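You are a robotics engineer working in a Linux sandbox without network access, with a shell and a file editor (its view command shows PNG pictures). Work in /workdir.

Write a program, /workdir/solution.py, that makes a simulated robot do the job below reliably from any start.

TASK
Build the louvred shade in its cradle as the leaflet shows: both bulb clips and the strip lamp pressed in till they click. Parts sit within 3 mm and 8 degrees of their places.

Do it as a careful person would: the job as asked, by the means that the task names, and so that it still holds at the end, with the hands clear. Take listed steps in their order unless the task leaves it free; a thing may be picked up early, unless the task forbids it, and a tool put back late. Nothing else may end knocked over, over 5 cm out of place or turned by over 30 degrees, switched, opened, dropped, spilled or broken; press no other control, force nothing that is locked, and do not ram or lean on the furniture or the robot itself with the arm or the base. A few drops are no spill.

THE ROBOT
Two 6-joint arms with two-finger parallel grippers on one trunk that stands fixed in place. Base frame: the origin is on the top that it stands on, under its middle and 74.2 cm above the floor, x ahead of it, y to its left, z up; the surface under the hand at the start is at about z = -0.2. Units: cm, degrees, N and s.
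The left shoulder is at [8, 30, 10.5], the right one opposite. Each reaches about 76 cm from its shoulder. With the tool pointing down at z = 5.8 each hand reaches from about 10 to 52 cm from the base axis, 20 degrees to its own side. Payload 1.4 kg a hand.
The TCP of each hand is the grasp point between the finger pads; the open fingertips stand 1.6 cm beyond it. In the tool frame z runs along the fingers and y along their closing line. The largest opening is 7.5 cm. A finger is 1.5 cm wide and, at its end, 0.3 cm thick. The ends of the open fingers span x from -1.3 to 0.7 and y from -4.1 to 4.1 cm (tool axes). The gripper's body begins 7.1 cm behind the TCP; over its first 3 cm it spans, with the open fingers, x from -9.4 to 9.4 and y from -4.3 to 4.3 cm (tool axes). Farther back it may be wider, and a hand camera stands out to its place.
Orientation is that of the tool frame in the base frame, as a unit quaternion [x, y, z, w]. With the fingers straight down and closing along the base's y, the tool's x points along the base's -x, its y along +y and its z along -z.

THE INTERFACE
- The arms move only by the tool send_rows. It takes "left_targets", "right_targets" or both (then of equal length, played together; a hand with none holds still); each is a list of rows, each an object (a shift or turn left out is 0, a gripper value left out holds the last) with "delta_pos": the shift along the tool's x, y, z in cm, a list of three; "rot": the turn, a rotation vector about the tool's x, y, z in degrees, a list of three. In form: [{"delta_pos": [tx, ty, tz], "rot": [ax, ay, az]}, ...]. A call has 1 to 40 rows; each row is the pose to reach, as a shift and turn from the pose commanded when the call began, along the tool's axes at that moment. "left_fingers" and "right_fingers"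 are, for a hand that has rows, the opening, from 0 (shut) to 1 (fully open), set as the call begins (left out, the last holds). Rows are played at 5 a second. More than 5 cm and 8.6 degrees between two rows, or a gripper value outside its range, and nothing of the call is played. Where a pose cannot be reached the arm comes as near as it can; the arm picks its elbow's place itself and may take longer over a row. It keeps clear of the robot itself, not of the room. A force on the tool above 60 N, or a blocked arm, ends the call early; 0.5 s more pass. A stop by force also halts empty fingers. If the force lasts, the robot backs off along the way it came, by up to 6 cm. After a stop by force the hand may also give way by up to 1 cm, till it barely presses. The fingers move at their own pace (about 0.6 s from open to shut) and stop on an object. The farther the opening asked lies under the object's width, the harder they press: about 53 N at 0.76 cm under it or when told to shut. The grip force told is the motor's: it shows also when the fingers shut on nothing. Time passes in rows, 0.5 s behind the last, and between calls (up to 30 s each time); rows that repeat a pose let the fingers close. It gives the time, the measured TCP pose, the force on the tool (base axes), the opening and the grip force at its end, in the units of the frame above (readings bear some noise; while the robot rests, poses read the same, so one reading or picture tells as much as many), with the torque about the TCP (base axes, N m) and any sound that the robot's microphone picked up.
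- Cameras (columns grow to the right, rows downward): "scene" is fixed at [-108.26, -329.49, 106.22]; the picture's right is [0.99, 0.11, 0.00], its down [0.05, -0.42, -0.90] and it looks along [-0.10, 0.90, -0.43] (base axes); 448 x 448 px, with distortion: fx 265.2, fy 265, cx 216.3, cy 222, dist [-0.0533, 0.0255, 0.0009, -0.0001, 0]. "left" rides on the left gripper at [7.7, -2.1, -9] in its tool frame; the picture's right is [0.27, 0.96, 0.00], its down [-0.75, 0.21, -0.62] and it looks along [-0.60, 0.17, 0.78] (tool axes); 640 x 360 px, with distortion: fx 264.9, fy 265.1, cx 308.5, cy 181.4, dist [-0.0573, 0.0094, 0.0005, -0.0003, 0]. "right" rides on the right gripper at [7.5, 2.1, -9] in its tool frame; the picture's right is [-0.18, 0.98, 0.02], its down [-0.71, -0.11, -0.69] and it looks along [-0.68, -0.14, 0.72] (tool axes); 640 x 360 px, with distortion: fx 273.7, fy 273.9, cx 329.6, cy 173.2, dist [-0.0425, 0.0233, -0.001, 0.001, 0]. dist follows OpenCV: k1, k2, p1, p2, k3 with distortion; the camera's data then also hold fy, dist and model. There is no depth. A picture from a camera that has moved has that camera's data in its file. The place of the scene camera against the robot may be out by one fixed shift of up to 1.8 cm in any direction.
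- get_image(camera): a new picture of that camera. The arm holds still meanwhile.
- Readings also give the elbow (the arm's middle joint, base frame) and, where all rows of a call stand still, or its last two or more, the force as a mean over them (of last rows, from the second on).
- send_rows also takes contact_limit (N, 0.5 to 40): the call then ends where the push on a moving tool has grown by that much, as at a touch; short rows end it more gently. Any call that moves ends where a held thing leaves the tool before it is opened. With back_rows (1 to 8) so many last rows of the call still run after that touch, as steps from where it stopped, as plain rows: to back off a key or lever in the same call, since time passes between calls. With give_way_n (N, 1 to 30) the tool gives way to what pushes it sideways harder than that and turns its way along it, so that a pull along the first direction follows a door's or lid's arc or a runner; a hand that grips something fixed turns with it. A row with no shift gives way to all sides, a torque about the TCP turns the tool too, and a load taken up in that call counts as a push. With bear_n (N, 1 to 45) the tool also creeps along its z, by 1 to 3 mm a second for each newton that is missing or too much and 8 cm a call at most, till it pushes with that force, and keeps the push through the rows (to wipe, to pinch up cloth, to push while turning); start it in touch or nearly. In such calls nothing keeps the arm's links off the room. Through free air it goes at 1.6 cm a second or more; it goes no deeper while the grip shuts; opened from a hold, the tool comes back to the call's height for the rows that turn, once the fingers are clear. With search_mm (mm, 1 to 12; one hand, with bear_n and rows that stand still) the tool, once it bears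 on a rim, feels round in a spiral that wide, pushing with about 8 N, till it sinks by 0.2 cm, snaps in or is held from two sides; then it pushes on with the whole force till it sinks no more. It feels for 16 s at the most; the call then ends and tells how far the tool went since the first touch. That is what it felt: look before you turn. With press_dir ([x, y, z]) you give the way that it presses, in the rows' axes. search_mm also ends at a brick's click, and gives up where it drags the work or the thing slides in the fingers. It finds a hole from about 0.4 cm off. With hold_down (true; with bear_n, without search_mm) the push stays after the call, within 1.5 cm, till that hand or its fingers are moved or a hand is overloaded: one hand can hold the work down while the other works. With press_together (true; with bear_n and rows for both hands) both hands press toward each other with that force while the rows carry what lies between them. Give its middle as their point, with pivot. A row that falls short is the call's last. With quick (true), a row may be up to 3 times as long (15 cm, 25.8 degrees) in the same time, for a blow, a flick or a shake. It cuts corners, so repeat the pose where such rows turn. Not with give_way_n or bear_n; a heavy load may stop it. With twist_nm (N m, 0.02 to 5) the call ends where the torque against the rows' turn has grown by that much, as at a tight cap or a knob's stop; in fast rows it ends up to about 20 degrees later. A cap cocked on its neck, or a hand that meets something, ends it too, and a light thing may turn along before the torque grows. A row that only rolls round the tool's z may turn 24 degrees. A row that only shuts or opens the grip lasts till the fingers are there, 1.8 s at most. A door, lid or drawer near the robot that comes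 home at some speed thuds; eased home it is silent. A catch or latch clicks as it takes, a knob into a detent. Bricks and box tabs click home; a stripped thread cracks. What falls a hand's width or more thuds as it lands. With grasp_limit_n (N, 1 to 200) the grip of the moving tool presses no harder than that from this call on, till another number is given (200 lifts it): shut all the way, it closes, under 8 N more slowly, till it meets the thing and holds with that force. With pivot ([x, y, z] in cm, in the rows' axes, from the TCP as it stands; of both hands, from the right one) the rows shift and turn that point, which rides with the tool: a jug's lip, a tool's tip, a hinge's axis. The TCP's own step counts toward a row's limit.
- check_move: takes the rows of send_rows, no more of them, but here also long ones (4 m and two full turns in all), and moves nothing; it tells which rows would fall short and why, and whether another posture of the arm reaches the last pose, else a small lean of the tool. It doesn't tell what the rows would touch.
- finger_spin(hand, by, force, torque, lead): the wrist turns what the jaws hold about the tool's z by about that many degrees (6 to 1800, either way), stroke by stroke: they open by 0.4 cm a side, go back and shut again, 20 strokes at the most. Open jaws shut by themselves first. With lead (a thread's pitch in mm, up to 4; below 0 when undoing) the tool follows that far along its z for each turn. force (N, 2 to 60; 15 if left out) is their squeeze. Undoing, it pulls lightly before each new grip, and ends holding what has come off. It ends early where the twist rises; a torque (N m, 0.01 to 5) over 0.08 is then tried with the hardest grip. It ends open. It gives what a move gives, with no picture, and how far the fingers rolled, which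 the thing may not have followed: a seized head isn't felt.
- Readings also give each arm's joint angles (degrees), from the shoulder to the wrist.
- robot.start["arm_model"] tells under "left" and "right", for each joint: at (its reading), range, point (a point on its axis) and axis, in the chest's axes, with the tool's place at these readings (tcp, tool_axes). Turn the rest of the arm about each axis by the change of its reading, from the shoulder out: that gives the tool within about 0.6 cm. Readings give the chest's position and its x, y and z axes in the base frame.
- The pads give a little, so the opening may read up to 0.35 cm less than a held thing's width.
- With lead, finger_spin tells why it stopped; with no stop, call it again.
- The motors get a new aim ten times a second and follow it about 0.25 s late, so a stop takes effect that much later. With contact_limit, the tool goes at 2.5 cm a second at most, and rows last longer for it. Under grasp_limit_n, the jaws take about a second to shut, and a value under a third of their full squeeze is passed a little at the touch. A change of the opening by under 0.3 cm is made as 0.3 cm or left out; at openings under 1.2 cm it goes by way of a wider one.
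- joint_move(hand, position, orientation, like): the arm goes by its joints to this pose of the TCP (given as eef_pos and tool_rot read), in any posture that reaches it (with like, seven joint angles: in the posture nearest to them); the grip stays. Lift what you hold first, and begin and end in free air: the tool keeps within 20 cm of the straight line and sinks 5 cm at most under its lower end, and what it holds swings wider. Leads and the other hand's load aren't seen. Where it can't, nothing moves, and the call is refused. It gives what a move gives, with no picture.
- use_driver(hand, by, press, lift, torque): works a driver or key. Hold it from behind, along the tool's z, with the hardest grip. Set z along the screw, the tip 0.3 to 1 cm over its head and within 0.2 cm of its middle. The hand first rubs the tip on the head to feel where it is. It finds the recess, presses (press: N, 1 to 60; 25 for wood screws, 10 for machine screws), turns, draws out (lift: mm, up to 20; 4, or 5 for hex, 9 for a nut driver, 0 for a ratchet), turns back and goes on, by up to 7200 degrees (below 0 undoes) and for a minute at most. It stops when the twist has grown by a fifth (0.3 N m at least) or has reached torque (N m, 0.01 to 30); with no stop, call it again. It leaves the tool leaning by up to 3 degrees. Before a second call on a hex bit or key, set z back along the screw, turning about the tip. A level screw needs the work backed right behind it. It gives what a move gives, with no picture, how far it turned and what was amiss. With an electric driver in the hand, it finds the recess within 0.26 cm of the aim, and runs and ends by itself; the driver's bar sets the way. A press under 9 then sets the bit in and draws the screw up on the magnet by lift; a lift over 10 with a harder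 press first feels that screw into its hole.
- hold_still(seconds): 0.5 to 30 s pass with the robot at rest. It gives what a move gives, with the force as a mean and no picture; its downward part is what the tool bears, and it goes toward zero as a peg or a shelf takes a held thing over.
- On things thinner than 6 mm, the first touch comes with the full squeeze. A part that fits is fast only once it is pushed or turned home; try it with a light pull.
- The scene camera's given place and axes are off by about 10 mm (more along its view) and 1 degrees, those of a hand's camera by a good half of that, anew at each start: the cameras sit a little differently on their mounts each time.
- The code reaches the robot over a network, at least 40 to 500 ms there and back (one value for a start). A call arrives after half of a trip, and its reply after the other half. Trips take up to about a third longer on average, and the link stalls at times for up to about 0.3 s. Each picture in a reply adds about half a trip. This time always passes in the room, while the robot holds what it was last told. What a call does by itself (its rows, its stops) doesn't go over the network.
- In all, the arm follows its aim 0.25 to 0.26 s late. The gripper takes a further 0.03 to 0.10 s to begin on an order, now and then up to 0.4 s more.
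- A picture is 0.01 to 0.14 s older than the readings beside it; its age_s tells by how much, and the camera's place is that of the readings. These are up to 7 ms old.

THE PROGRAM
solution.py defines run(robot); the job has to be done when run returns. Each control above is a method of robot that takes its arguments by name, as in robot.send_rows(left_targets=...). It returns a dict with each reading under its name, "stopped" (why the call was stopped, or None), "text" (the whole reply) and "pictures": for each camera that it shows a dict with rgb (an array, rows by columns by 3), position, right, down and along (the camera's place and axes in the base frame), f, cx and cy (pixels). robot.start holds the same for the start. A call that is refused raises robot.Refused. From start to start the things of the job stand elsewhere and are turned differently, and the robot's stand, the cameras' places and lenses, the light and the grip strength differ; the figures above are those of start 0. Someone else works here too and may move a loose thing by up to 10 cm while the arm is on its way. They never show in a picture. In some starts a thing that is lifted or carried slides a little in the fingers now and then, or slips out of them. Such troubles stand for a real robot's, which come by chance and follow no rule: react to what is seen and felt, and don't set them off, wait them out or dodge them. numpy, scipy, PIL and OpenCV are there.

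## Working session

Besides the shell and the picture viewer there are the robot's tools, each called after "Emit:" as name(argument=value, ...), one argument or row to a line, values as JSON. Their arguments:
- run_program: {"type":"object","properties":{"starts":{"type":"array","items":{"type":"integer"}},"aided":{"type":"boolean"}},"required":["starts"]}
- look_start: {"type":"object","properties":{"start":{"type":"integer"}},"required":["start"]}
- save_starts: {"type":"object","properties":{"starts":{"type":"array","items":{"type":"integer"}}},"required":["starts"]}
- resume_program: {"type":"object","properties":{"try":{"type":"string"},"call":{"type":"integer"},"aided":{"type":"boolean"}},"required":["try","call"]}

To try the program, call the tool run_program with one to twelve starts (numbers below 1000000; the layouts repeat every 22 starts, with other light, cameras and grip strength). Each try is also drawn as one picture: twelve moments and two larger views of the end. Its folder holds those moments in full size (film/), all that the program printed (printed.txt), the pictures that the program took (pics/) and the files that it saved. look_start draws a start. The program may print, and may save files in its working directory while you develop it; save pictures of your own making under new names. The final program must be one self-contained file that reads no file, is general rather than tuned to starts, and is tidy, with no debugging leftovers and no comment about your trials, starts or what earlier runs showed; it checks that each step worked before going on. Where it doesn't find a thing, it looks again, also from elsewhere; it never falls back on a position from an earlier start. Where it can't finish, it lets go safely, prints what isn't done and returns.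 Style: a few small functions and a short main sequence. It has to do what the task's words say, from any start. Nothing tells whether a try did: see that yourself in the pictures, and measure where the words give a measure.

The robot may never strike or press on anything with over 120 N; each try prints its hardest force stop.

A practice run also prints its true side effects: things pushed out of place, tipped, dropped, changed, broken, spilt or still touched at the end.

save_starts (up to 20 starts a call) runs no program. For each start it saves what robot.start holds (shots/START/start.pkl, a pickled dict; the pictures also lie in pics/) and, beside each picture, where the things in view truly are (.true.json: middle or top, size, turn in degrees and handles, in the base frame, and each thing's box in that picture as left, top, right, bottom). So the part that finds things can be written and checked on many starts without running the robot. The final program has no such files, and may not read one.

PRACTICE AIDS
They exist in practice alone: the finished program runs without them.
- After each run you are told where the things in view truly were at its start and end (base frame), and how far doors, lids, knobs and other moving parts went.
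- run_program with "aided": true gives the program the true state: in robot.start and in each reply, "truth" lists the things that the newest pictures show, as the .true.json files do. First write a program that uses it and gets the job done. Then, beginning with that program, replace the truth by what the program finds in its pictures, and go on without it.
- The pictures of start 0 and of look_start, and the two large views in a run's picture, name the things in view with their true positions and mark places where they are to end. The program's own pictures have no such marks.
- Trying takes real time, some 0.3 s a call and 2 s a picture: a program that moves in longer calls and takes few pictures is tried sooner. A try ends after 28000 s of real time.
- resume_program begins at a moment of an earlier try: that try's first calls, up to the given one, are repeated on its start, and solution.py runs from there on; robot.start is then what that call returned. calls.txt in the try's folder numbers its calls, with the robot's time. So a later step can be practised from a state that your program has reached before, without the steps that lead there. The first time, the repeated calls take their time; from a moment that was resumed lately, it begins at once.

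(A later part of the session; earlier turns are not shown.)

```bash
cd /workdir && ls && wc -l src/*.py && cat src/i_find.py
```

```text
bak
dev
pics
runs
shots
solution.py
src
start0
   84 src/a_geom.py
  124 src/b_shapes.py
  106 src/c_parts.py
   75 src/d_kin.py
   62 src/e_view.py
  274 src/f_world.py
  202 src/g_arm.py
   79 src/h_calib.py
  233 src/i_find.py
  107 src/j_move.py
   88 src/k_plan.py
  498 src/l_job.py
   13 src/m_main.py
 1945 total
# ---------------------------------------------------------------- finding things

DIRECTIONS, LEVEL = 12, 0.4
FOUND = 0.27    # the likeness from which a thing counts as seen
SEEN = 0.2    # the same, where it is expected
CERTAIN = 0.38    # and from which a search ends
# The doubt (shifts and turns) about a thing that lies flat, one that may not, and one that has fallen on others.
FLAT = np.array([0.4, 0.4, 0.01, 0.03, 0.03, 3])
LOOSE = np.array([0.4, 0.4, 0.15, 1.5, 1.5, 4])
TUMBLED = np.array([0.5, 0.5, 0.5, 6, 6, 4])
Edges = collections.namedtuple('Edges', 'rays ahead clear free lit')


def edges_of(world, view):
    """The picture's edges: rays to them and to a pixel along them, their clearness, and masks of what can be seen."""
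    if not view.edges:
        gx, gy = (cv2.Sobel(view.colour, cv2.CV_16S, *d) for d in ((1, 0), (0, 1)))
        free = beside_hand(world, view, 5)
        v, u = np.nonzero(cv2.Canny(gx, gy, 16 * view.grain, 24 * view.grain, L2gradient=True) & free)
        slopes = np.stack([gx[v, u], gy[v, u]], -1) / 8
        slope = slopes[np.arange(len(u)), norm(slopes).argmax(1)]
        uv = np.c_[u, v].astype(float)
        clear = norm(slope) ** 2 / (norm(slope) ** 2 + (3 * view.grain) ** 2)
        view.edges = Edges(view.rays(uv), view.rays(uv + unit(slope)[:, ::-1] * [1, -1]), clear, free, free * view.light)
    return view.edges


class Chart:
    """The level edges that many views agree on, by height, direction and place above a patch of table."""

    def __init__(self, world, views, low, high, cell):
        self.low, self.cell, self.maps = np.array(low), cell, {}
        self.cells = tuple(np.ceil((np.array(high) - low) / cell).astype(int))
        self.cameras, columns = [], []
        for view in views:
            edges, C = edges_of(world, view), world.pose(view)
            a, b = edges.rays @ C[:3, :3].T, edges.ahead @ C[:3, :3].T
            steep = a[:, 2] < -0.35
            lean, run = -a[steep, :2] / a[steep, 2:], (a[:, :2] / a[:, 2:] - b[:, :2] / b[:, 2:])[steep]
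            direction = np.round(np.arctan2(run[:, 1], run[:, 0]) * DIRECTIONS / np.pi) % DIRECTIONS
            weight = (edges.clear * a[:, 2] ** 2)[steep] * norm(run)
            columns.append(np.c_[np.tile(C[:3, 3], (len(lean), 1)), lean, direction, weight])
            self.cameras.append((view, C))
        self.edges = np.vstack(columns).astype(np.float32)

    def cover(self, z):
        """How well each place at that height is seen."""
        coarse = np.array(self.cells) // 6 + 1
        xy = self.low + (np.moveaxis(np.indices(coarse), 0, -1) + 0.5) * self.cell * self.cells / coarse
        points, total = np.dstack([xy, np.full(coarse, z)]), 0
        for view, C in self.cameras:
            local = apply(inv(C), points)
            total += sample(view.edges.lit, view.pixels(local)) * view.shows(local) * ((C[2, 3] - z) / norm(local)) ** 2
        return cv2.resize(total.astype(np.float32), self.cells[::-1])

    def level(self, index):
        if index not in self.maps:
            drop = self.edges[:, 2] - index * LEVEL
            at = np.round((self.edges[:, :2] + self.edges[:, 3:5] * drop[:, None] - self.low) / self.cell).astype(int)
            on = np.all((at >= 0) & (at < self.cells), 1)
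            flat = np.ravel_multi_index((self.edges[on, 5].astype(int), *at[on].T), (DIRECTIONS, *self.cells))
            lines = np.bincount(flat, self.edges[on, 6] * drop[on] / self.cell, DIRECTIONS * np.prod(self.cells))
            lines = lines.reshape(-1, *self.cells).astype(np.float32) / (self.cover(index * LEVEL) + 0.7)
            lines += 0.5 * (np.roll(lines, 1, 0) + np.roll(lines, -1, 0))
            ridges = [np.minimum(cv2.GaussianBlur(m, (0, 0), 0.8), 0.4) - cv2.GaussianBlur(m, (0, 0), 3) for m in lines]
            self.maps[index] = np.int8(np.clip(np.round(250 * np.array(ridges)), -127, 127))
        return self.maps[index]

    def scores(self, points, tangents):
        """How well edge points fit when shifted to each place."""
        at = np.round(points / [self.cell, self.cell, LEVEL]).astype(int)
        direction = np.round(np.arctan2(tangents[:, 1], tangents[:, 0]) * DIRECTIONS / np.pi).astype(int) % DIRECTIONS
        pad, (w, h) = abs(at[:, :2]).max(), self.cells
        total = np.zeros((w + 2 * pad, h + 2 * pad), np.int16)
        for (x, y, z), d in zip(at, direction):
            total[pad - x:pad - x + w, pad - y:pad - y + h] += self.level(z)[d]
        return total[pad:pad + w, pad:pad + h] / np.float32(90 * len(at))

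    def search(self, shape, rests, scales):
        """The best fits of a shape that lies in one of the rests, as (pose, scale), best first."""
        best, which, tried = np.zeros(self.cells, np.float32), np.zeros(self.cells, int), []
        for rest in rests:
            points, tangents = level_edges(shape, rest)
            step = min(15, 130 * self.cell / norm(points[:, :2]).max())
            span = 180 if abs(rest[2, 2]) > 0.999 else 360
            for scale, yaw in itertools.product(scales, np.arange(0, span, step)):
                T = turn('z', yaw)
                score = self.scores(apply(T, points) * scale, apply(T, tangents))
                which[score > best] = len(tried)
                best = np.maximum(best, score)
                tried.append((T @ pose(rest[:3, 3] * scale, rest[:3, :3]), scale))
        peaks = np.argwhere((best == cv2.dilate(best, np.ones((7, 7)))) & (best > 0.04))
        peaks = peaks[np.argsort(-best[tuple(peaks.T)])[:400]]
        return [(shift(*(self.low + self.cell * peak)) @ tried[i][0], tried[i][1])
                for peak, i in zip(peaks, which[tuple(peaks.T)])]


def level_edges(shape, rest):
    """A sample of the level edge points of a lying shape, each as likely as it is to be seen from above."""
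    seen = []
    for eye in apply(inv(rest), np.vstack([circle(0, 0, 33, 8, 3), circle(0, 0, 33, 20, 7)])):
        i = shape.facing(eye)
        i = i[abs(shape.tangents[i] @ rest[2, :3]) < 0.45]
        seen.append(i[~shape.hides(eye, shape.points[i], -0.02)])
    i = np.sort(np.concatenate(seen))
    i = i[np.linspace(0, len(i) - 1, min(160, len(i) // 15)).astype(int)]
    return apply(rest, shape.points[i]), shape.tangents[i] @ rest[:3, :3].T


def perches(kind):
    """The tilted and raised poses in which a thing may come to lie on others."""
    for rest in kind.rests:
        steps = np.minimum(140 / np.ptp(apply(rest, kind.shape.corners), axis=0)[:2], 20)
        pitches, rolls = ([i * step for i in range(-3, 4) if abs(i * step) < 45] for step in steps)
        for pitch, roll, level in itertools.product(pitches, rolls, range(0, 18, 3)):
            yield shift(z=LEVEL * level) @ lying(kind.shape, turn('y', pitch) @ turn('x', roll) @ rest)


def unhidden(world, view, body, points):
    """Which of the body's points no other thing hides."""
    return world.in_sight(view, points, solids=[solid for solid in world.solids() if solid is not body])


def tint(world, views, body):
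    """How warm (red against blue) the body's place looks, and how light against the rest of the pictures."""
    shape, colours = body.shape, [np.zeros((0, 3))]
    blend = np.random.default_rng(0).dirichlet(np.full(len(shape.solids[0]), 0.3), 25)
    points = apply(world.pose(body), blend @ shape.solids[0] * world.size(body))
    for view in views:
        seen = points[unhidden(world, view, body, points)]
        if len(seen):
            colours.append(sample(view.rgb, view.pixels(apply(inv(world.pose(view)), seen))) / view.grey)
    colours = np.vstack(colours)
    if len(colours) < 8:
        return 0, 0
    return np.median((colours[:, 0] - colours[:, 2]) / (colours.sum(1) + 0.05)), np.percentile(colours.mean(1), 70)


def clashes(world, body):
    """Whether the body lies inside another, well inside a keep-off zone, or where another of its kind is."""
    skin, middle = apply(world.sized_pose(body), body.shape.skin), world.middle(body)
    for other in set(world.located()) - {body}:
        points = apply(np.linalg.inv(world.sized_pose(other)), middle[None] if other.kind is FEET else skin)
        if (other.shape.clearance(points, 0) < (-0.35 if len(other.shape.points) else -1.5)
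                or other.kind is body.kind and norm(world.middle(other) - middle) < 1.5):
            return True
    return middle[0] < 4


def best_views(world, views, body, count):
    points, worth = apply(world.sized_pose(body), body.shape.skin[::len(body.shape.skin) // 20]), {}
    for view in views:
        local = apply(inv(world.pose(view)), points)
        light = sample(view.light, view.pixels(local))
        worth[view] = np.mean(unhidden(world, view, body, points) * light) ** 2 / norm(local).mean()
    return sorted((view for view in views if worth[view]), key=worth.get)[-count:]


def likeness(world, views, body):
    """The support of the body's edges; nothing if its colour is wrong or it lies inside something."""
    kind, (warmth, lightness) = body.kind, tint(world, views, body)
    if (not kind.warmth[0] < warmth < kind.warmth[1] or not kind.lightness[0] < lightness < kind.lightness[1]
            or clashes(world, body)):
        return 0
    support = world.support(views, body)    # any straight edge suits a long thing's side, so its ends count more
    return (support + 2 * world.support(views, body, ends=True)) / 3 if body.shape.radius > 4 else support


def choose(world, body, views, guesses, spread, least, tries=8):
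    """Fits the body from each plausible guess (pose, scale). Keeps the best, and gives its likeness, if that exceeds least."""
    start, results = world.save(), []
    for T, scale in guesses:
        world.restore(start)
        body.size = scale if body.size else None
        world.put(body, None, T, spread)
        near = not clashes(world, body) and best_views(world, views, body, 7)
        if near and likeness(world, near, body):
            world.fit(near, [body])
            results.append((likeness(world, near, body), world.save()))
            if len(results) == tries:
                break
    score, state = max(results, key=lambda r: r[0], default=(0, start))
    log_found(world, body, score, least, state)
    world.restore(state if score > least else start)
    return score * (score > least)


def laid_flat(world, body, T):
    """The pose in which the body would come to rest on the table from the pose T."""
    rest = max(body.kind.rests, key=lambda R: R[2, :3] @ T[2, :3])
    x, y, _ = apply(T, body.shape.middle * world.size(body))
    return shift(x, y) @ turn('z', untwist(T @ inv(rest))[5]) @ scaled(rest, world.size(body))


def lies_flat(world, body):
    off = untwist(inv(laid_flat(world, body, world.pose(body))) @ world.pose(body))
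    return body.kind is not LAMP and norm(off[:3]) < 0.35 and np.radians(norm(off[3:])) * body.shape.radius < 0.5


def is_hidden(world, view, body):
    return unhidden(world, view, body, apply(world.sized_pose(body), body.shape.skin)).mean() < 0.9 / body.shape.radius


def slides(body):
    """Shifts along the body's length, which only its ends give away."""
    return [pose(d * body.shape.axis) for d in (-0.8, 0.8, -1.6, 1.6, -2.4, 2.4) if body.shape.radius > 4]


def track(world, views, body, spreads, frame=None, beside=()):
    """Refits a body and those beside it to fresh views. Tells whether the body is seen.

    It is taken to have moved, by the small or the large spread or along its length, only if that fits clearly better.
    """
    start, results, (small, large) = world.save(), [], spreads
    showing = [view for view in views if not is_hidden(world, view, body)] or views[:1]
    guesses = [(0, np.eye(4), 0 * small, FINE), (0.04, np.eye(4), small, FINE), (0.08, np.eye(4), large, COARSE)]
    for doubt, slide, spread, blurs in guesses + [(0.1, slide, large, COARSE[1:]) for slide in slides(body)]:
        if len(results) >= len(guesses) and max(score for score, _ in results) > CERTAIN + 0.05:
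            break
        world.restore(start)
        world.move(body, slide)
        world.loosen(body, spread, frame)
        world.fit(views, [body, *beside] if results or body.parent not in SIDES else beside, blurs)
        support = np.mean([world.support([view], body) for view in showing])
        for view in views:
            world.adopt(view)
        results.append((support - doubt, world.save()))
    score, state = max(results, key=lambda r: r[0])
    world.restore(state if score > SEEN else results[0][1] if beside else start)
    log_view(world, views, body, beside, [r[0] for r in results], start)
    return score > SEEN
```

```bash
cd /workdir && cat src/l_job.py src/m_main.py
```

```text
# ---------------------------------------------------------------- the job

SURVEY = [(10, -5, 105, 72, 0, 0), (22, -5, 105, 58, 15, 35), (55, 0, 100, 72, 0, 55), (45, -10, 118, 55, -15, 0),
          (35, 5, 95, 75, 20, -35), (75, 8, 88, 85, 38, -90), (55, 12, 84, 80, 30, -80), (35, 6, 90, 85, 38, -100),
          (30, -18, 116, 85, 38, -90), (60, -18, 122, 80, 45, -90), (0, -20, 118, 85, -38, 90),
          (30, -15, 113, 85, -45, 90), (48, 10, 86, 85, -38, 80), (27, 14, 82, 78, -30, 105), (3, 8, 88, 85, -38, 90)]
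FIXED = np.full(6, 0.001)
# How a held part may have crept or slipped, with z along the line of sight. The pads keep it in their plane.
IN_HAND = np.array([[0.1, 0.015, 0.02, 0.12, 1.5, 0.7], [0.4, 0.015, 0.25, 0.12, 8, 0.7]])
SEATED = np.array([0.1, 0.1, 0.05, 0.5, 0.3, 0.4])
TOLERANCE = 0.25

# x, z: a part's place in what carries it. clear, entry, release: the heights above that place at which it
# is clear of everything, has to be lined up, and is let go. dip: how far below the entry it is tried.
# play: the shifts and the turn that the entry allows. clicks: whether it snaps in.
Seat = collections.namedtuple('Seat', 'kind x z clear entry release dip play clicks')
SEATS = [Seat(TROUGH, 0, 1.03, 5, 2.6, 0, 0.8, (0.3, 0.3, 1.5), False),
         Seat(REFLECTOR, 0, 0.3, 6.5, 1.22, 0.75, 0.65, (0.15, 0.15, 0.7), False),
         *[Seat(CLIP, x, 0.4, 6.5, 1.12, 0, 0.8, (0.13, 0.13, 3), True) for x in (-PIN_X, PIN_X)],
         Seat(LAMP, 0, 2.35, 5.8, 1.55, 0, 0.9, (0.25, 0.25, 1.2), True),
         *[Seat(CHEEK, x, 0.4, 6.3, 1.2, 0, 0.85, (0.08, 0.15, 1), False) for x in (-CHEEK_X, CHEEK_X)],
         *[Seat(LOUVRE, x, 3.9, 4, 1.2, 0, 0.85, (0.065, 0.15, 0.9), False) for x in LOUVRE_XS]]
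# Moves that end in the seat: their cost in all, and the kind of goal and the plan of the first.
Way = collections.namedtuple('Way', 'cost stage plan')


def grid(xs, ys, step):
    return box(np.arange(*xs, step), np.arange(*ys, step), [0])


def other_than(goals, T, distance):
    """Those of the goals that lie farther than the distance from the pose T, where 1 cm counts as 4 degrees."""
    return [(cost, G) for cost, G in goals if np.linalg.norm((G - T) * [41, 41, 41, 4]) > distance]


def alike(things, *kinds):
    return [thing for thing in things if thing.kind in kinds]


class Bench:
    """The robot at its bench: what it knows, and how it finds things."""

    def __init__(self, robot):
        self.robot, self.world = robot, World()
        self.arms = [Arm(robot, self.world, side) for side in SIDES]
        self.arms[1].other, self.arms[0].other = self.arms
        self.cradle, self.rack, self.packet = (self.world.add(kind) for kind in (CRADLE, FULL_RACK, PACKET))
        self.parts = [self.world.add(seat.kind) for seat in SEATS]
        self.trough, self.packet.size = self.parts[0], 1
        self.area, self.spots, self.fitted = grid((12, 56), (-50, 70), 4), None, []

    def fix(self, kind, T):
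        body = self.world.add(kind)
        body.size = 1
        self.world.put(body, None, T, FIXED)
        return body

    def look_round(self):
        views = [View(side, self.robot.start['pictures'][side], self.world.postures) for side in SIDES]
        for arm in self.arms:
            arm.settle()
            arm.follow([arm.rest])
        for arm in self.arms:
            for i, q in enumerate(SURVEY):
                arm.follow([arm.mirror(q)], gap=FULL_GAP if i < 2 else 3 if i < 4 else 0)
                views.append(arm.look())
            arm.follow([arm.rest])
            arm.model = views[-1]
        return views

    def survey(self):
        """Calibrates the arms and finds the cradle, the room's limits and the parts."""
        world, views = self.world, self.look_round()
        overlaps = calibrate(world, self.arms, views)
        easel = self.fix(EASEL, easel_pose(world, overlaps))
        self.fix(FEET, np.eye(4))
        self.find_cradle(views)
        self.mark_out(easel, overlaps)
        self.face_cradle()
        views = scan(self.arms, self.area, views, 10)
        chart = self.chart(views, self.area, CRADLE)
        if not self.find(self.rack, views, chart):
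            self.seek(self.rack)
        self.unpack_rack(views)
        for body in alike(self.parts, TROUGH, REFLECTOR, LAMP) + [self.packet]:
            self.find(body, views, chart)
        chart = self.chart(views, self.area, CLIP)
        for body in alike(self.parts, CLIP):
            if self.find(body, views, chart) < CERTAIN:
                with contextlib.suppress(Trouble):
                    self.seek(body)

    def chart(self, views, points, kind):
        border = kind.shape.radius / 2 + 3
        return Chart(self.world, views, points.min(0)[:2] - border, points.max(0)[:2] + border,
                     0.3 if kind.shape.radius > 8 else 0.17)

    def find(self, body, views, chart, least=FOUND, hints=(), tumbled=False):
        """Locates the body in the chart. Gives its likeness, or 0 if that is not above least."""
        world, spread = self.world, FLAT if body is self.rack else LOOSE
        guesses = chart.search(body.shape, body.kind.rests, (0.94, 1, 1.06) if body.size else [world.scale])
        found = choose(world, body, views, [(T, 1) for T in hints] + guesses, spread, least, 7 + len(hints))
        if tumbled and not found:
            found = choose(world, body, views, chart.search(body.shape, perches(body.kind), [world.scale]), TUMBLED, least)
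        if found and body in self.parts and lies_flat(world, body):
            world.put(body, None, laid_flat(world, body, world.pose(body)), FLAT)
            world.fit(best_views(world, views, body, 7), [body])
        return found

    def find_cradle(self, views):
        """The cradle gives the kit's scale and the table's height."""
        world, heights = self.world, [shift(z=LEVEL * i) for i in range(-7, 4)]
        for _ in range(3):
            guesses = self.chart(views, self.area, CRADLE).search(CRADLE.shape, heights, (0.94, 0.98, 1.02, 1.06))
            world.x[0] = guesses[0][1]
            if choose(world, self.cradle, views, guesses, FLAT + [0, 0, 1, 0, 0, 0], FOUND):
                world.ground(self.cradle)
                return world.fit(views, [self.cradle])
            views += scan(self.arms, grid((20, 45), (-20, 36), 4), [], 6)
        raise Trouble('the cradle is not to be seen')

    def mark_out(self, easel, overlaps):
        """Sets the bounds of the work, from the cradle and the leaflet behind it."""
        world, T = self.world, self.world.pose(self.cradle)
        T = T if T[:3, 1] @ world.pose(easel)[:3, 1] > 0 else T @ turn('z', 180)
        yaw = untwist(T if T[:3, 1] @ world.pose(easel)[:3, 1] > 0.99 else world.pose(easel))[5]
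        world.put(easel, None, easel_pose(world, overlaps, [yaw], T[:3, 3]), FIXED)
        self.fix(WALL, T @ turn('z', 180) @ shift(x=54))
        area = apply(T, grid((-40, 41), (-30, 27), 4))
        reach = np.min([norm(area - arm.chain.base) for arm in self.arms], 0)
        outside = EASEL.shape.distances(apply(inv(world.pose(easel)), area)).min(1) > 0.5
        self.area, self.spots = area[(area[:, 0] > 9) & (reach < 56) & outside], apply(T, grid((-33, 22), (-21, 5), 3))
        log('cradle', untwist(T), world.scale, untwist(inv(T) @ world.pose(easel)))

    def face_cradle(self):
        """Turns the wrists in the arms' resting postures so that an idle camera sees the work from the side."""
        world = self.world
        points = apply(world.pose(self.cradle), box(range(-16, 17, 4), (-6, 0, 6), (2, 7, 12)))
        for arm in self.arms:
            options = [arm.mirror([*PARK[:3], 70, 0, roll]) for roll in range(-100, 101, 10)]
            cameras = world.base(arm.side) @ np.array([arm.chain.tool(q) for q in options]) @ world.mount(arm.side)
            arm.rest = options[np.sum(sightings(arm.model, arm.model.edges.free, cameras, points) ** 0.2, 1).argmax()]

    def unpack_rack(self, views):
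        """Takes the plates to stand in the rack's slots, unless they are clearly seen to stick out of them."""
        world = self.world
        self.rack.shape = RACK.shape
        for kind, xs in RACK_SLOTS.items():
            for part, x in zip(alike(self.parts, kind), xs):
                T = world.pose(self.rack) @ scaled(shift(x, 0, 0.41), world.scale)
                world.put(part, None, T, [0.1, 0.2, 0.05, 1, 3, 1], T)
        for part in alike(self.parts, *RACK_SLOTS):
            choose(world, part, views, [(world.pose(part) @ T, 1) for T in (np.eye(4), *slides(part))], LOOSE, CERTAIN)

    def make_room(self):
        """Moves aside the loose parts that the seated trough would hem in."""
        for part, seat in zip(self.parts, SEATS):
            fitting = Fitting(self, part, seat)
            if part.kind in (REFLECTOR, CLIP, LAMP) and not fitting.lost and fitting.is_hemmed_in():
                fitting.persist(aside=True)

    def fit(self, kind):
        """Fits the parts of one kind, each in the seat that suits it best."""
        options = [[Fitting(self, part, seat) for part in alike(self.parts, kind)] for seat in alike(SEATS, kind)]
        efforts = [[fitting.effort() ** 2 for fitting in row] for row in options]
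        for i, j in zip(*linear_sum_assignment(efforts)):
            options[i][j].run()
            self.fitted.append(options[i][j])

    def inspect(self):
        """Looks the shade over and refits any plate that later work has disturbed."""
        views = self.overview()
        for fitting in [fitting for fitting in self.fitted if fitting.error(views) > TOLERANCE]:
            self.fitted.remove(fitting)
            if fitting.is_seated() or fitting.part.kind in RACK_SLOTS and fitting.run():
                self.fitted.append(fitting)

    def withdraw(self):
        for arm in self.arms:
            with contextlib.suppress(Trouble, self.robot.Refused):
                park(arm)

    def overview(self):
        points = apply(self.world.pose(self.cradle), grid((-14, 15), (-4, 5), 4) + [0, 0, 4])
        return scan(self.arms, points, [], 4)

    def seek(self, part, radii=(11, 20)):
        """Looks for a part within the radii of where it was, then all over the bench, for the likeliest thing."""
        world, regions, hints, views = self.world, [(self.area, FOUND, False)], [], []
        if part.home is not None:
            hints, middle = [world.pose(part) @ T for T in (np.eye(4), *slides(part))], world.middle(part) * [1, 1, 0]
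            regions[:0] = [(middle + grid((-r, r + 1), (-r, r + 1), r / 3), CERTAIN, r < 15) for r in radii]
        part.parent = part.home = None
        for points, least, tumbled in regions:
            views = scan(self.arms, points, views, 8 if least > FOUND else 20)
            if views and self.find(part, views, self.chart(views, points, part.kind), least, hints, tumbled):
                return
        if hints:
            world.put(part, None, hints[0], LOOSE)
        raise Trouble(f'the {part.kind.name} is not to be seen')


class Fitting:
    """Brings one part to its seat, whatever state it is in."""

    def __init__(self, bench, part, seat):
        self.bench, self.world, self.arms, self.part, self.seat = bench, bench.world, bench.arms, part, seat
        self.base = bench.cradle if part is bench.trough else bench.trough
        self.twin, self.plan, self.lost, self.balked = np.eye(4), None, part.home is None, False
        self.random, self.searches, self.stops = np.random.default_rng(0), 0, []

    @property
    def arm(self):
        return self.plan.arm

    def place(self, height=0., offset=np.zeros(6)):
        """The part's pose at a height above its seat."""
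        at = shift(self.seat.x, 0, self.seat.z + height)
        return self.world.pose(self.base) @ scaled(at, self.world.scale) @ twist(offset) @ self.twin

    def miss(self):
        """The part's shift and turn from its seat, along the trough's axes."""
        return untwist(self.twin @ inv(self.place()) @ self.world.pose(self.part) @ inv(self.twin))

    def tool_for(self, T):
        return T @ inv(self.world.pose(self.part)) @ self.arm.tool

    def run(self):
        """Fits the part. If that fails, it is set down."""
        if not self.persist():
            if self.part.parent in SIDES:
                self.persist(aside=True)
            raise Trouble(f'the {self.part.kind.name} would not go in')
        return True

    def persist(self, aside=False):
        """Tries again and again to fit the part, or only to move it aside. Tells whether it worked."""
        for arm in self.arms:
            arm.snags.clear()
        for _ in range(14):
            try:
                if self.advance(aside) or aside:
                    return True
            except (Trouble, self.bench.robot.Refused) as trouble:
                print(f'{self.part.kind.name}: {trouble}')
                log_trouble(trouble)
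                self.recover()
        return False

    def recover(self):
        """Notes where it went wrong, and gets a hand that has lost or missed the part clear of it."""
        for arm in self.arms:
            arm.snags.append(arm.tool)
        if self.part.parent in SIDES and not self.holds():
            self.let_go(None)
            self.lost = True

    def holds(self):
        width = self.plan.grip.width
        return self.arm.squeeze > 10 and max(width / 3, width - 0.7) < self.arm.gap < width + 0.15

    def advance(self, aside):
        """Takes the part and either fits it or sets it down for a better grip. Tells whether it is fitted."""
        if self.lost:
            self.searches += 1    # every third goes all over the bench, lest a look-alike nearby hold the work up
            self.bench.seek(self.part, (11, 20) if self.searches % 3 else ())
            self.lost = self.balked = False
        if self.part.parent not in SIDES:
            self.decide(aside)
            self.pick()
        if not self.decide(aside or self.balked, self.plan):
            self.set_down(self.plan.goal)
            return False
        self.insert()
        self.let_go(self.base)
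        if not self.is_seated():
            raise Trouble('it is not in its seat')
        return True

    def goals(self, stage):
        """Where the part may go, as (cost, pose): into its seat (stage 0), upright on the table (1), or any way up (2)."""
        kind = self.part.kind
        if stage == 0:
            return [(40 * abs(twin[2, 1]), self.place(self.seat.release) @ inv(self.twin) @ twin) for twin in kind.twins]
        rests = [(0, rest) for rest in kind.rests[:3 if kind is CLIP else 1]]
        if kind is CLIP and stage == 1:
            rests = [(lean ** 2 / 30, lying(kind.shape, turn('y', lean))) for lean in (-25, -20, -10, 0, 10, 20, 25)]
        goals = resting_places(self.arms, self.part, self.bench.spots, rests)
        for T in self.stops:
            goals = other_than(goals, T, 15)
        return goals

    def effort(self):
        if self.lost:
            return 0
        plan = best_plan(self.arms, self.part, self.world.pose(self.part), self.goals(0), self.seat.clear)
        return plan.cost if plan else 150 + norm(self.miss()[:3])

    def way_from(self, T, stages, held=None):
        """The shortest way that brings the part from the pose T to its seat; or None."""
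        for stage in range(stages):
            goals, ways = self.goals(stage), []
            for _ in range(8):
                plan = goals and best_plan(self.arms, self.part, T, goals, 3 if stage else self.seat.clear, held)
                if not plan:
                    break
                if stage == 0:
                    return Way(plan.cost, 0, plan)
                rest = self.way_from(laid_flat(self.world, self.part, plan.goal), stage)
                ways += [Way(plan.cost + rest.cost, stage, plan)] if rest else []
                if rest and rest.cost < 36 * (rest.stage + 1):
                    break
                goals = other_than(goals, plan.goal, 50)
            if ways:
                return min(ways, key=lambda way: way.cost)

    def way_aside(self, held=None):
        goals = self.goals(2)
        plan = goals and best_plan(self.arms, self.part, self.world.pose(self.part), goals, 3, held)
        return plan and Way(plan.cost, 2, plan)

    def is_hemmed_in(self):
        """Whether it is much easier to move the part aside now than to take it once the trough is seated."""
        world, T, start = self.world, self.world.pose(self.part), self.world.save()
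        if apart(self.part.shape, (inv(world.pose(self.bench.cradle)) @ T)[None], CRADLE.shape, 6)[0] > 5:
            return False
        world.put(self.base, None, Fitting(self.bench, self.base, SEATS[0]).place(), FIXED)
        later = self.way_from(T, 3)
        world.restore(start)
        cost = later.plan.cost if later else np.inf
        now = cost > 45 and self.way_aside()
        log('hemmed', self.part.kind.name, cost, now and now.cost)
        return now and now.cost < cost - 20

    def decide(self, aside, held=None):
        """Makes a plan. Tells whether it leads straight to the seat."""
        way = not aside and self.way_from(self.world.pose(self.part), 3, held) or self.way_aside(held)
        if not way:
            self.lost = not held
            raise Trouble('there is no way to move it')
        _, stage, self.plan = way
        if stage == 0:
            self.twin = self.twin @ inv(self.place(self.seat.release)) @ self.plan.goal
        log('plan', stage, self.arm.side, self.plan.cost, self.plan.opening, untwist(self.plan.goal), f'cpu {_tm.process_time():.0f}') if not held or stage else 0
        return stage == 0

    def sight(self):
        """Looks where the part lies. Tells whether it may be there: it is seen, or hidden, or in a deep shadow."""
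        world, part, view = self.world, self.part, self.arm.look()
        spread = FLAT if lies_flat(world, part) else LOOSE / 2
        return (is_hidden(world, view, part) or track(world, [view], part, (spread, 2 * spread))
                or tint(world, [view], part)[1] < 0.45)

    def lose(self, how):
        self.lost = True
        raise Trouble(how)

    def pick(self):
        world, arm, part, grip = self.world, self.arm, self.part, self.plan.grip
        park(arm.other)
        log_planned = world.pose(part) @ grip.pose
        travel(arm, arm.solve(approach(world.pose(part) @ grip.pose))[0], self.plan.opening)
        if not self.sight():
            self.lose('it is not where it was')
        log('seen', untwist(inv(log_planned) @ world.pose(part) @ grip.pose))
        arm.glide(approach(world.pose(part) @ grip.pose, 2))
        self.sight()
        T = world.pose(part) @ grip.pose
        with contextlib.suppress(Trouble):
            arm.glide(approach(T, 1.4), T, free=False)
            if norm(arm.tool[:3, 3] - T[:3, 3]) > 0.35:
                arm.glide(T, free=False)
            arm.grip(0)
        slip = untwist(inv(T) @ arm.tool)
        log('grip', slip, arm.gap, grip.width)
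        world.put(part, arm.side, arm.tool @ inv(grip.pose @ twist(slip * [1, 0, 1, 0, 1, 0])), FIXED)
        if not self.holds():
            raise Trouble('the fingers missed it')
        arm.expect_load(1)
        arm.clicks = 0
        arm.glide(shift(z=3) @ arm.tool)
        log('load', arm.lag[-1])
        if arm.tool[2, 3] < T[2, 3] + 1:
            self.let_go(None)
            self.lose('it is stuck')
        self.watch()

    def watch(self, beside=()):
        """Looks how the part sits in the fingers and, with the other hand too, where the things beside it are."""
        log_before = inv(self.arm.tool) @ self.world.pose(self.part)
        if not self.holds():
            raise Trouble('it has slipped out')
        views = [self.arm.look(), *([self.arm.other.look()] if beside else [])]
        track(self.world, views, self.part, IN_HAND, self.arm.tool @ shift(z=0.7) @ turn('y', -33), beside)
        log('in hand', untwist(inv(self.arm.tool) @ self.world.pose(self.part) @ inv(log_before)), *([self.miss(), log_truth(self)] if beside else []))
        if beside and self.world.support(views, self.base) < 0.1:
            raise Trouble(f'the {self.base.kind.name} is not in its place')

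    def set_down(self, T):
        arm = self.arm
        self.stops.append(T)
        travel(arm, arm.solve(self.tool_for(shift(z=2.5) @ T))[0])
        self.watch()
        arm.glide(self.tool_for(shift(z=0.8) @ T))
        arm.glide(self.tool_for(T), push=1, free=False)
        self.let_go(None)
        self.world.put(self.part, None, laid_flat(self.world, self.part, self.world.pose(self.part)), FLAT)
        self.lost = not self.sight() or self.balked

    def let_go(self, parent):
        self.world.put(self.part, parent, self.world.pose(self.part), SEATED)
        self.arm.release(0.55 if self.seat.release and parent else 1.1)

    def insert(self):
        arm, seat, beside = self.arm, self.seat, list({self.base, self.bench.cradle})
        travel(arm, arm.solve(self.tool_for(self.place(seat.clear)))[0])
        if self.base is self.bench.trough:
            self.world.loosen(self.base, SEATED, self.world.pose(self.base))
        self.watch(beside)
        arm.glide(self.tool_for(self.place(seat.clear - 1)), self.tool_for(self.place(seat.entry + 0.6)))
        for attempt in range(10):
            arm.relax()
            self.watch(beside)
            offset = np.zeros(6)
            offset[[0, 1, 5]] = self.random.uniform(-1, 1, 3) * seat.play * np.minimum(attempt / 3, (3, 1.8, 1.8))
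            if self.peck(offset) and self.lower(min(0.4 + 0.15 * attempt, 0.95)):
                return
            arm.glide(self.tool_for(self.place(seat.entry + 0.6)))
        self.balked = seat.kind not in RACK_SLOTS    # a plate cannot be set down for a fresh grip
        raise Trouble('it does not go in')

    def peck(self, offset):
        """Lines the part up with the wrist alone, then dips it with the shoulder alone. Tells whether it went in."""
        arm, seat = self.arm, self.seat
        weight = 1 / np.array([*seat.play[:2], 0.05, 4, 4, seat.play[2]])
        for trial in range(12):
            motions, need = self.motions(self.place(seat.entry, offset) @ inv(self.twin))
            left = need - motions[:, 1] * need[2] / motions[2, 1]
            if norm((left * weight)[[0, 1, 5]]) < 0.35 + trial / 30:
                break
            step = np.zeros(6)
            step[3:] = np.linalg.lstsq(motions[:, [1, 3, 4, 5]] * weight[:, None], need * weight, rcond=None)[0][1:]
            matters = abs(step) * norm(motions.T * weight)
            arm.nudge(np.clip(step, -3, 3) * (matters > min(0.2, 0.9 * matters.max())))
        log('lined', trial, left, self.miss()[2])
        arm.nudge(np.eye(6)[1] * (need[2] - seat.dip) / motions[2, 1])
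        log('peck', self.miss(), log_truth(self))
        return self.miss()[2] < seat.entry * self.world.scale - seat.dip / 2

    def motions(self, goal):
        """How the joints move the part, and how it has to move to the goal: at the height at which it enters."""
        level = shift(z=self.world.scale * (RIM - self.seat.z - self.seat.entry) * (self.part.kind in RACK_SLOTS))
        frame = inv(self.world.base(self.arm.side)) @ goal @ level
        motions = np.kron(np.eye(2), frame[:3, :3].T) @ self.arm.chain.screws(self.arm.q, frame[:3, 3])
        return motions, -untwist(inv(goal @ level) @ self.world.pose(self.part) @ inv(self.twin) @ level)

    def lower(self, leeway):
        """Lowers the part that has entered, and presses it if it has to click. Tells whether it is home."""
        arm, seat = self.arm, self.seat
        with contextlib.suppress(Trouble):
            T = self.place(seat.release, self.miss() * [0.5, 0.5, 0, 0, 0, 1])
            arm.glide(self.tool_for(T), push=0 if seat.release else 3, free=False)
            log('down', self.miss(), log_truth(self))
            for push in range(8, 50, 8):
                if seat.clicks and not arm.clicks:
                    arm.play([arm.aim_for(arm.solve(self.tool_for(self.place()))[0], np.zeros(6), push)] * 3)
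                    log('press', push, self.miss(), log_truth(self))
        return arm.clicks if seat.clicks else norm(self.miss()[1:3] - [0, seat.release]) < leeway

    def is_seated(self):
        """Looks whether the part has stayed in its seat: from where the hands are, and if in doubt from several sides."""
        if self.seat.clicks or self.error([arm.look() for arm in self.arms]) < TOLERANCE / 2:
            return True
        error = self.error(self.bench.overview())
        self.lost = error > 1
        return error < TOLERANCE

    def error(self, views):
        """How far the part is seen from its place, beyond what its seat allows. It is taken to be where it is seen."""
        world, part, plate = self.world, self.part, self.part.kind in RACK_SLOTS
        world.put(part, self.base, self.place(), FIXED)
        start, results = world.save(), []
        for spread, blurs in ((SEATED + plate * np.array([0, 0.2, 0.15, 1, 3, 0]), FINE), (LOOSE + 0.5, COARSE)):
            world.restore(start)
            world.loosen(self.base, SEATED * (self.base is self.bench.trough), world.pose(self.base))
            world.loosen(part, spread, world.pose(part))
            world.fit(views, [part, self.base], blurs)
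            results.append((world.support(views, part) * 0.7 ** len(results), world.save()))
        support, state = max(results, key=lambda r: r[0])
        world.restore(state)
        off = apply(inv(self.place()), world.middle(part)) - part.shape.middle * world.scale
        log('check', part.kind.name, len(views), np.array([r[0] for r in results]), self.twin[:3, :3] @ off, log_truth(self))
        error = norm(np.maximum(abs(off) - ([0.1, 0, 0] if plate else 0.15), 0)) if support > 0.15 else np.inf
        if error < TOLERANCE and part is not self.bench.trough:
            world.put(part, self.base, self.place(), FIXED)
        return error


def run(robot):
    bench = Bench(robot)
    try:
        bench.survey()
        bench.make_room()
        for kind in (TROUGH, REFLECTOR, CLIP, LAMP, CHEEK, LOUVRE):
            bench.fit(kind)
        bench.inspect()
    except (Trouble, robot.Refused) as trouble:
        print(f'Stopped, because {trouble}.')
    bench.withdraw()
    left = [part.kind.name for part in bench.parts if all(part is not fitting.part for fitting in bench.fitted)]
    print('Not fitted: ' + ', '.join(left) if left else 'The shade is built.')
```

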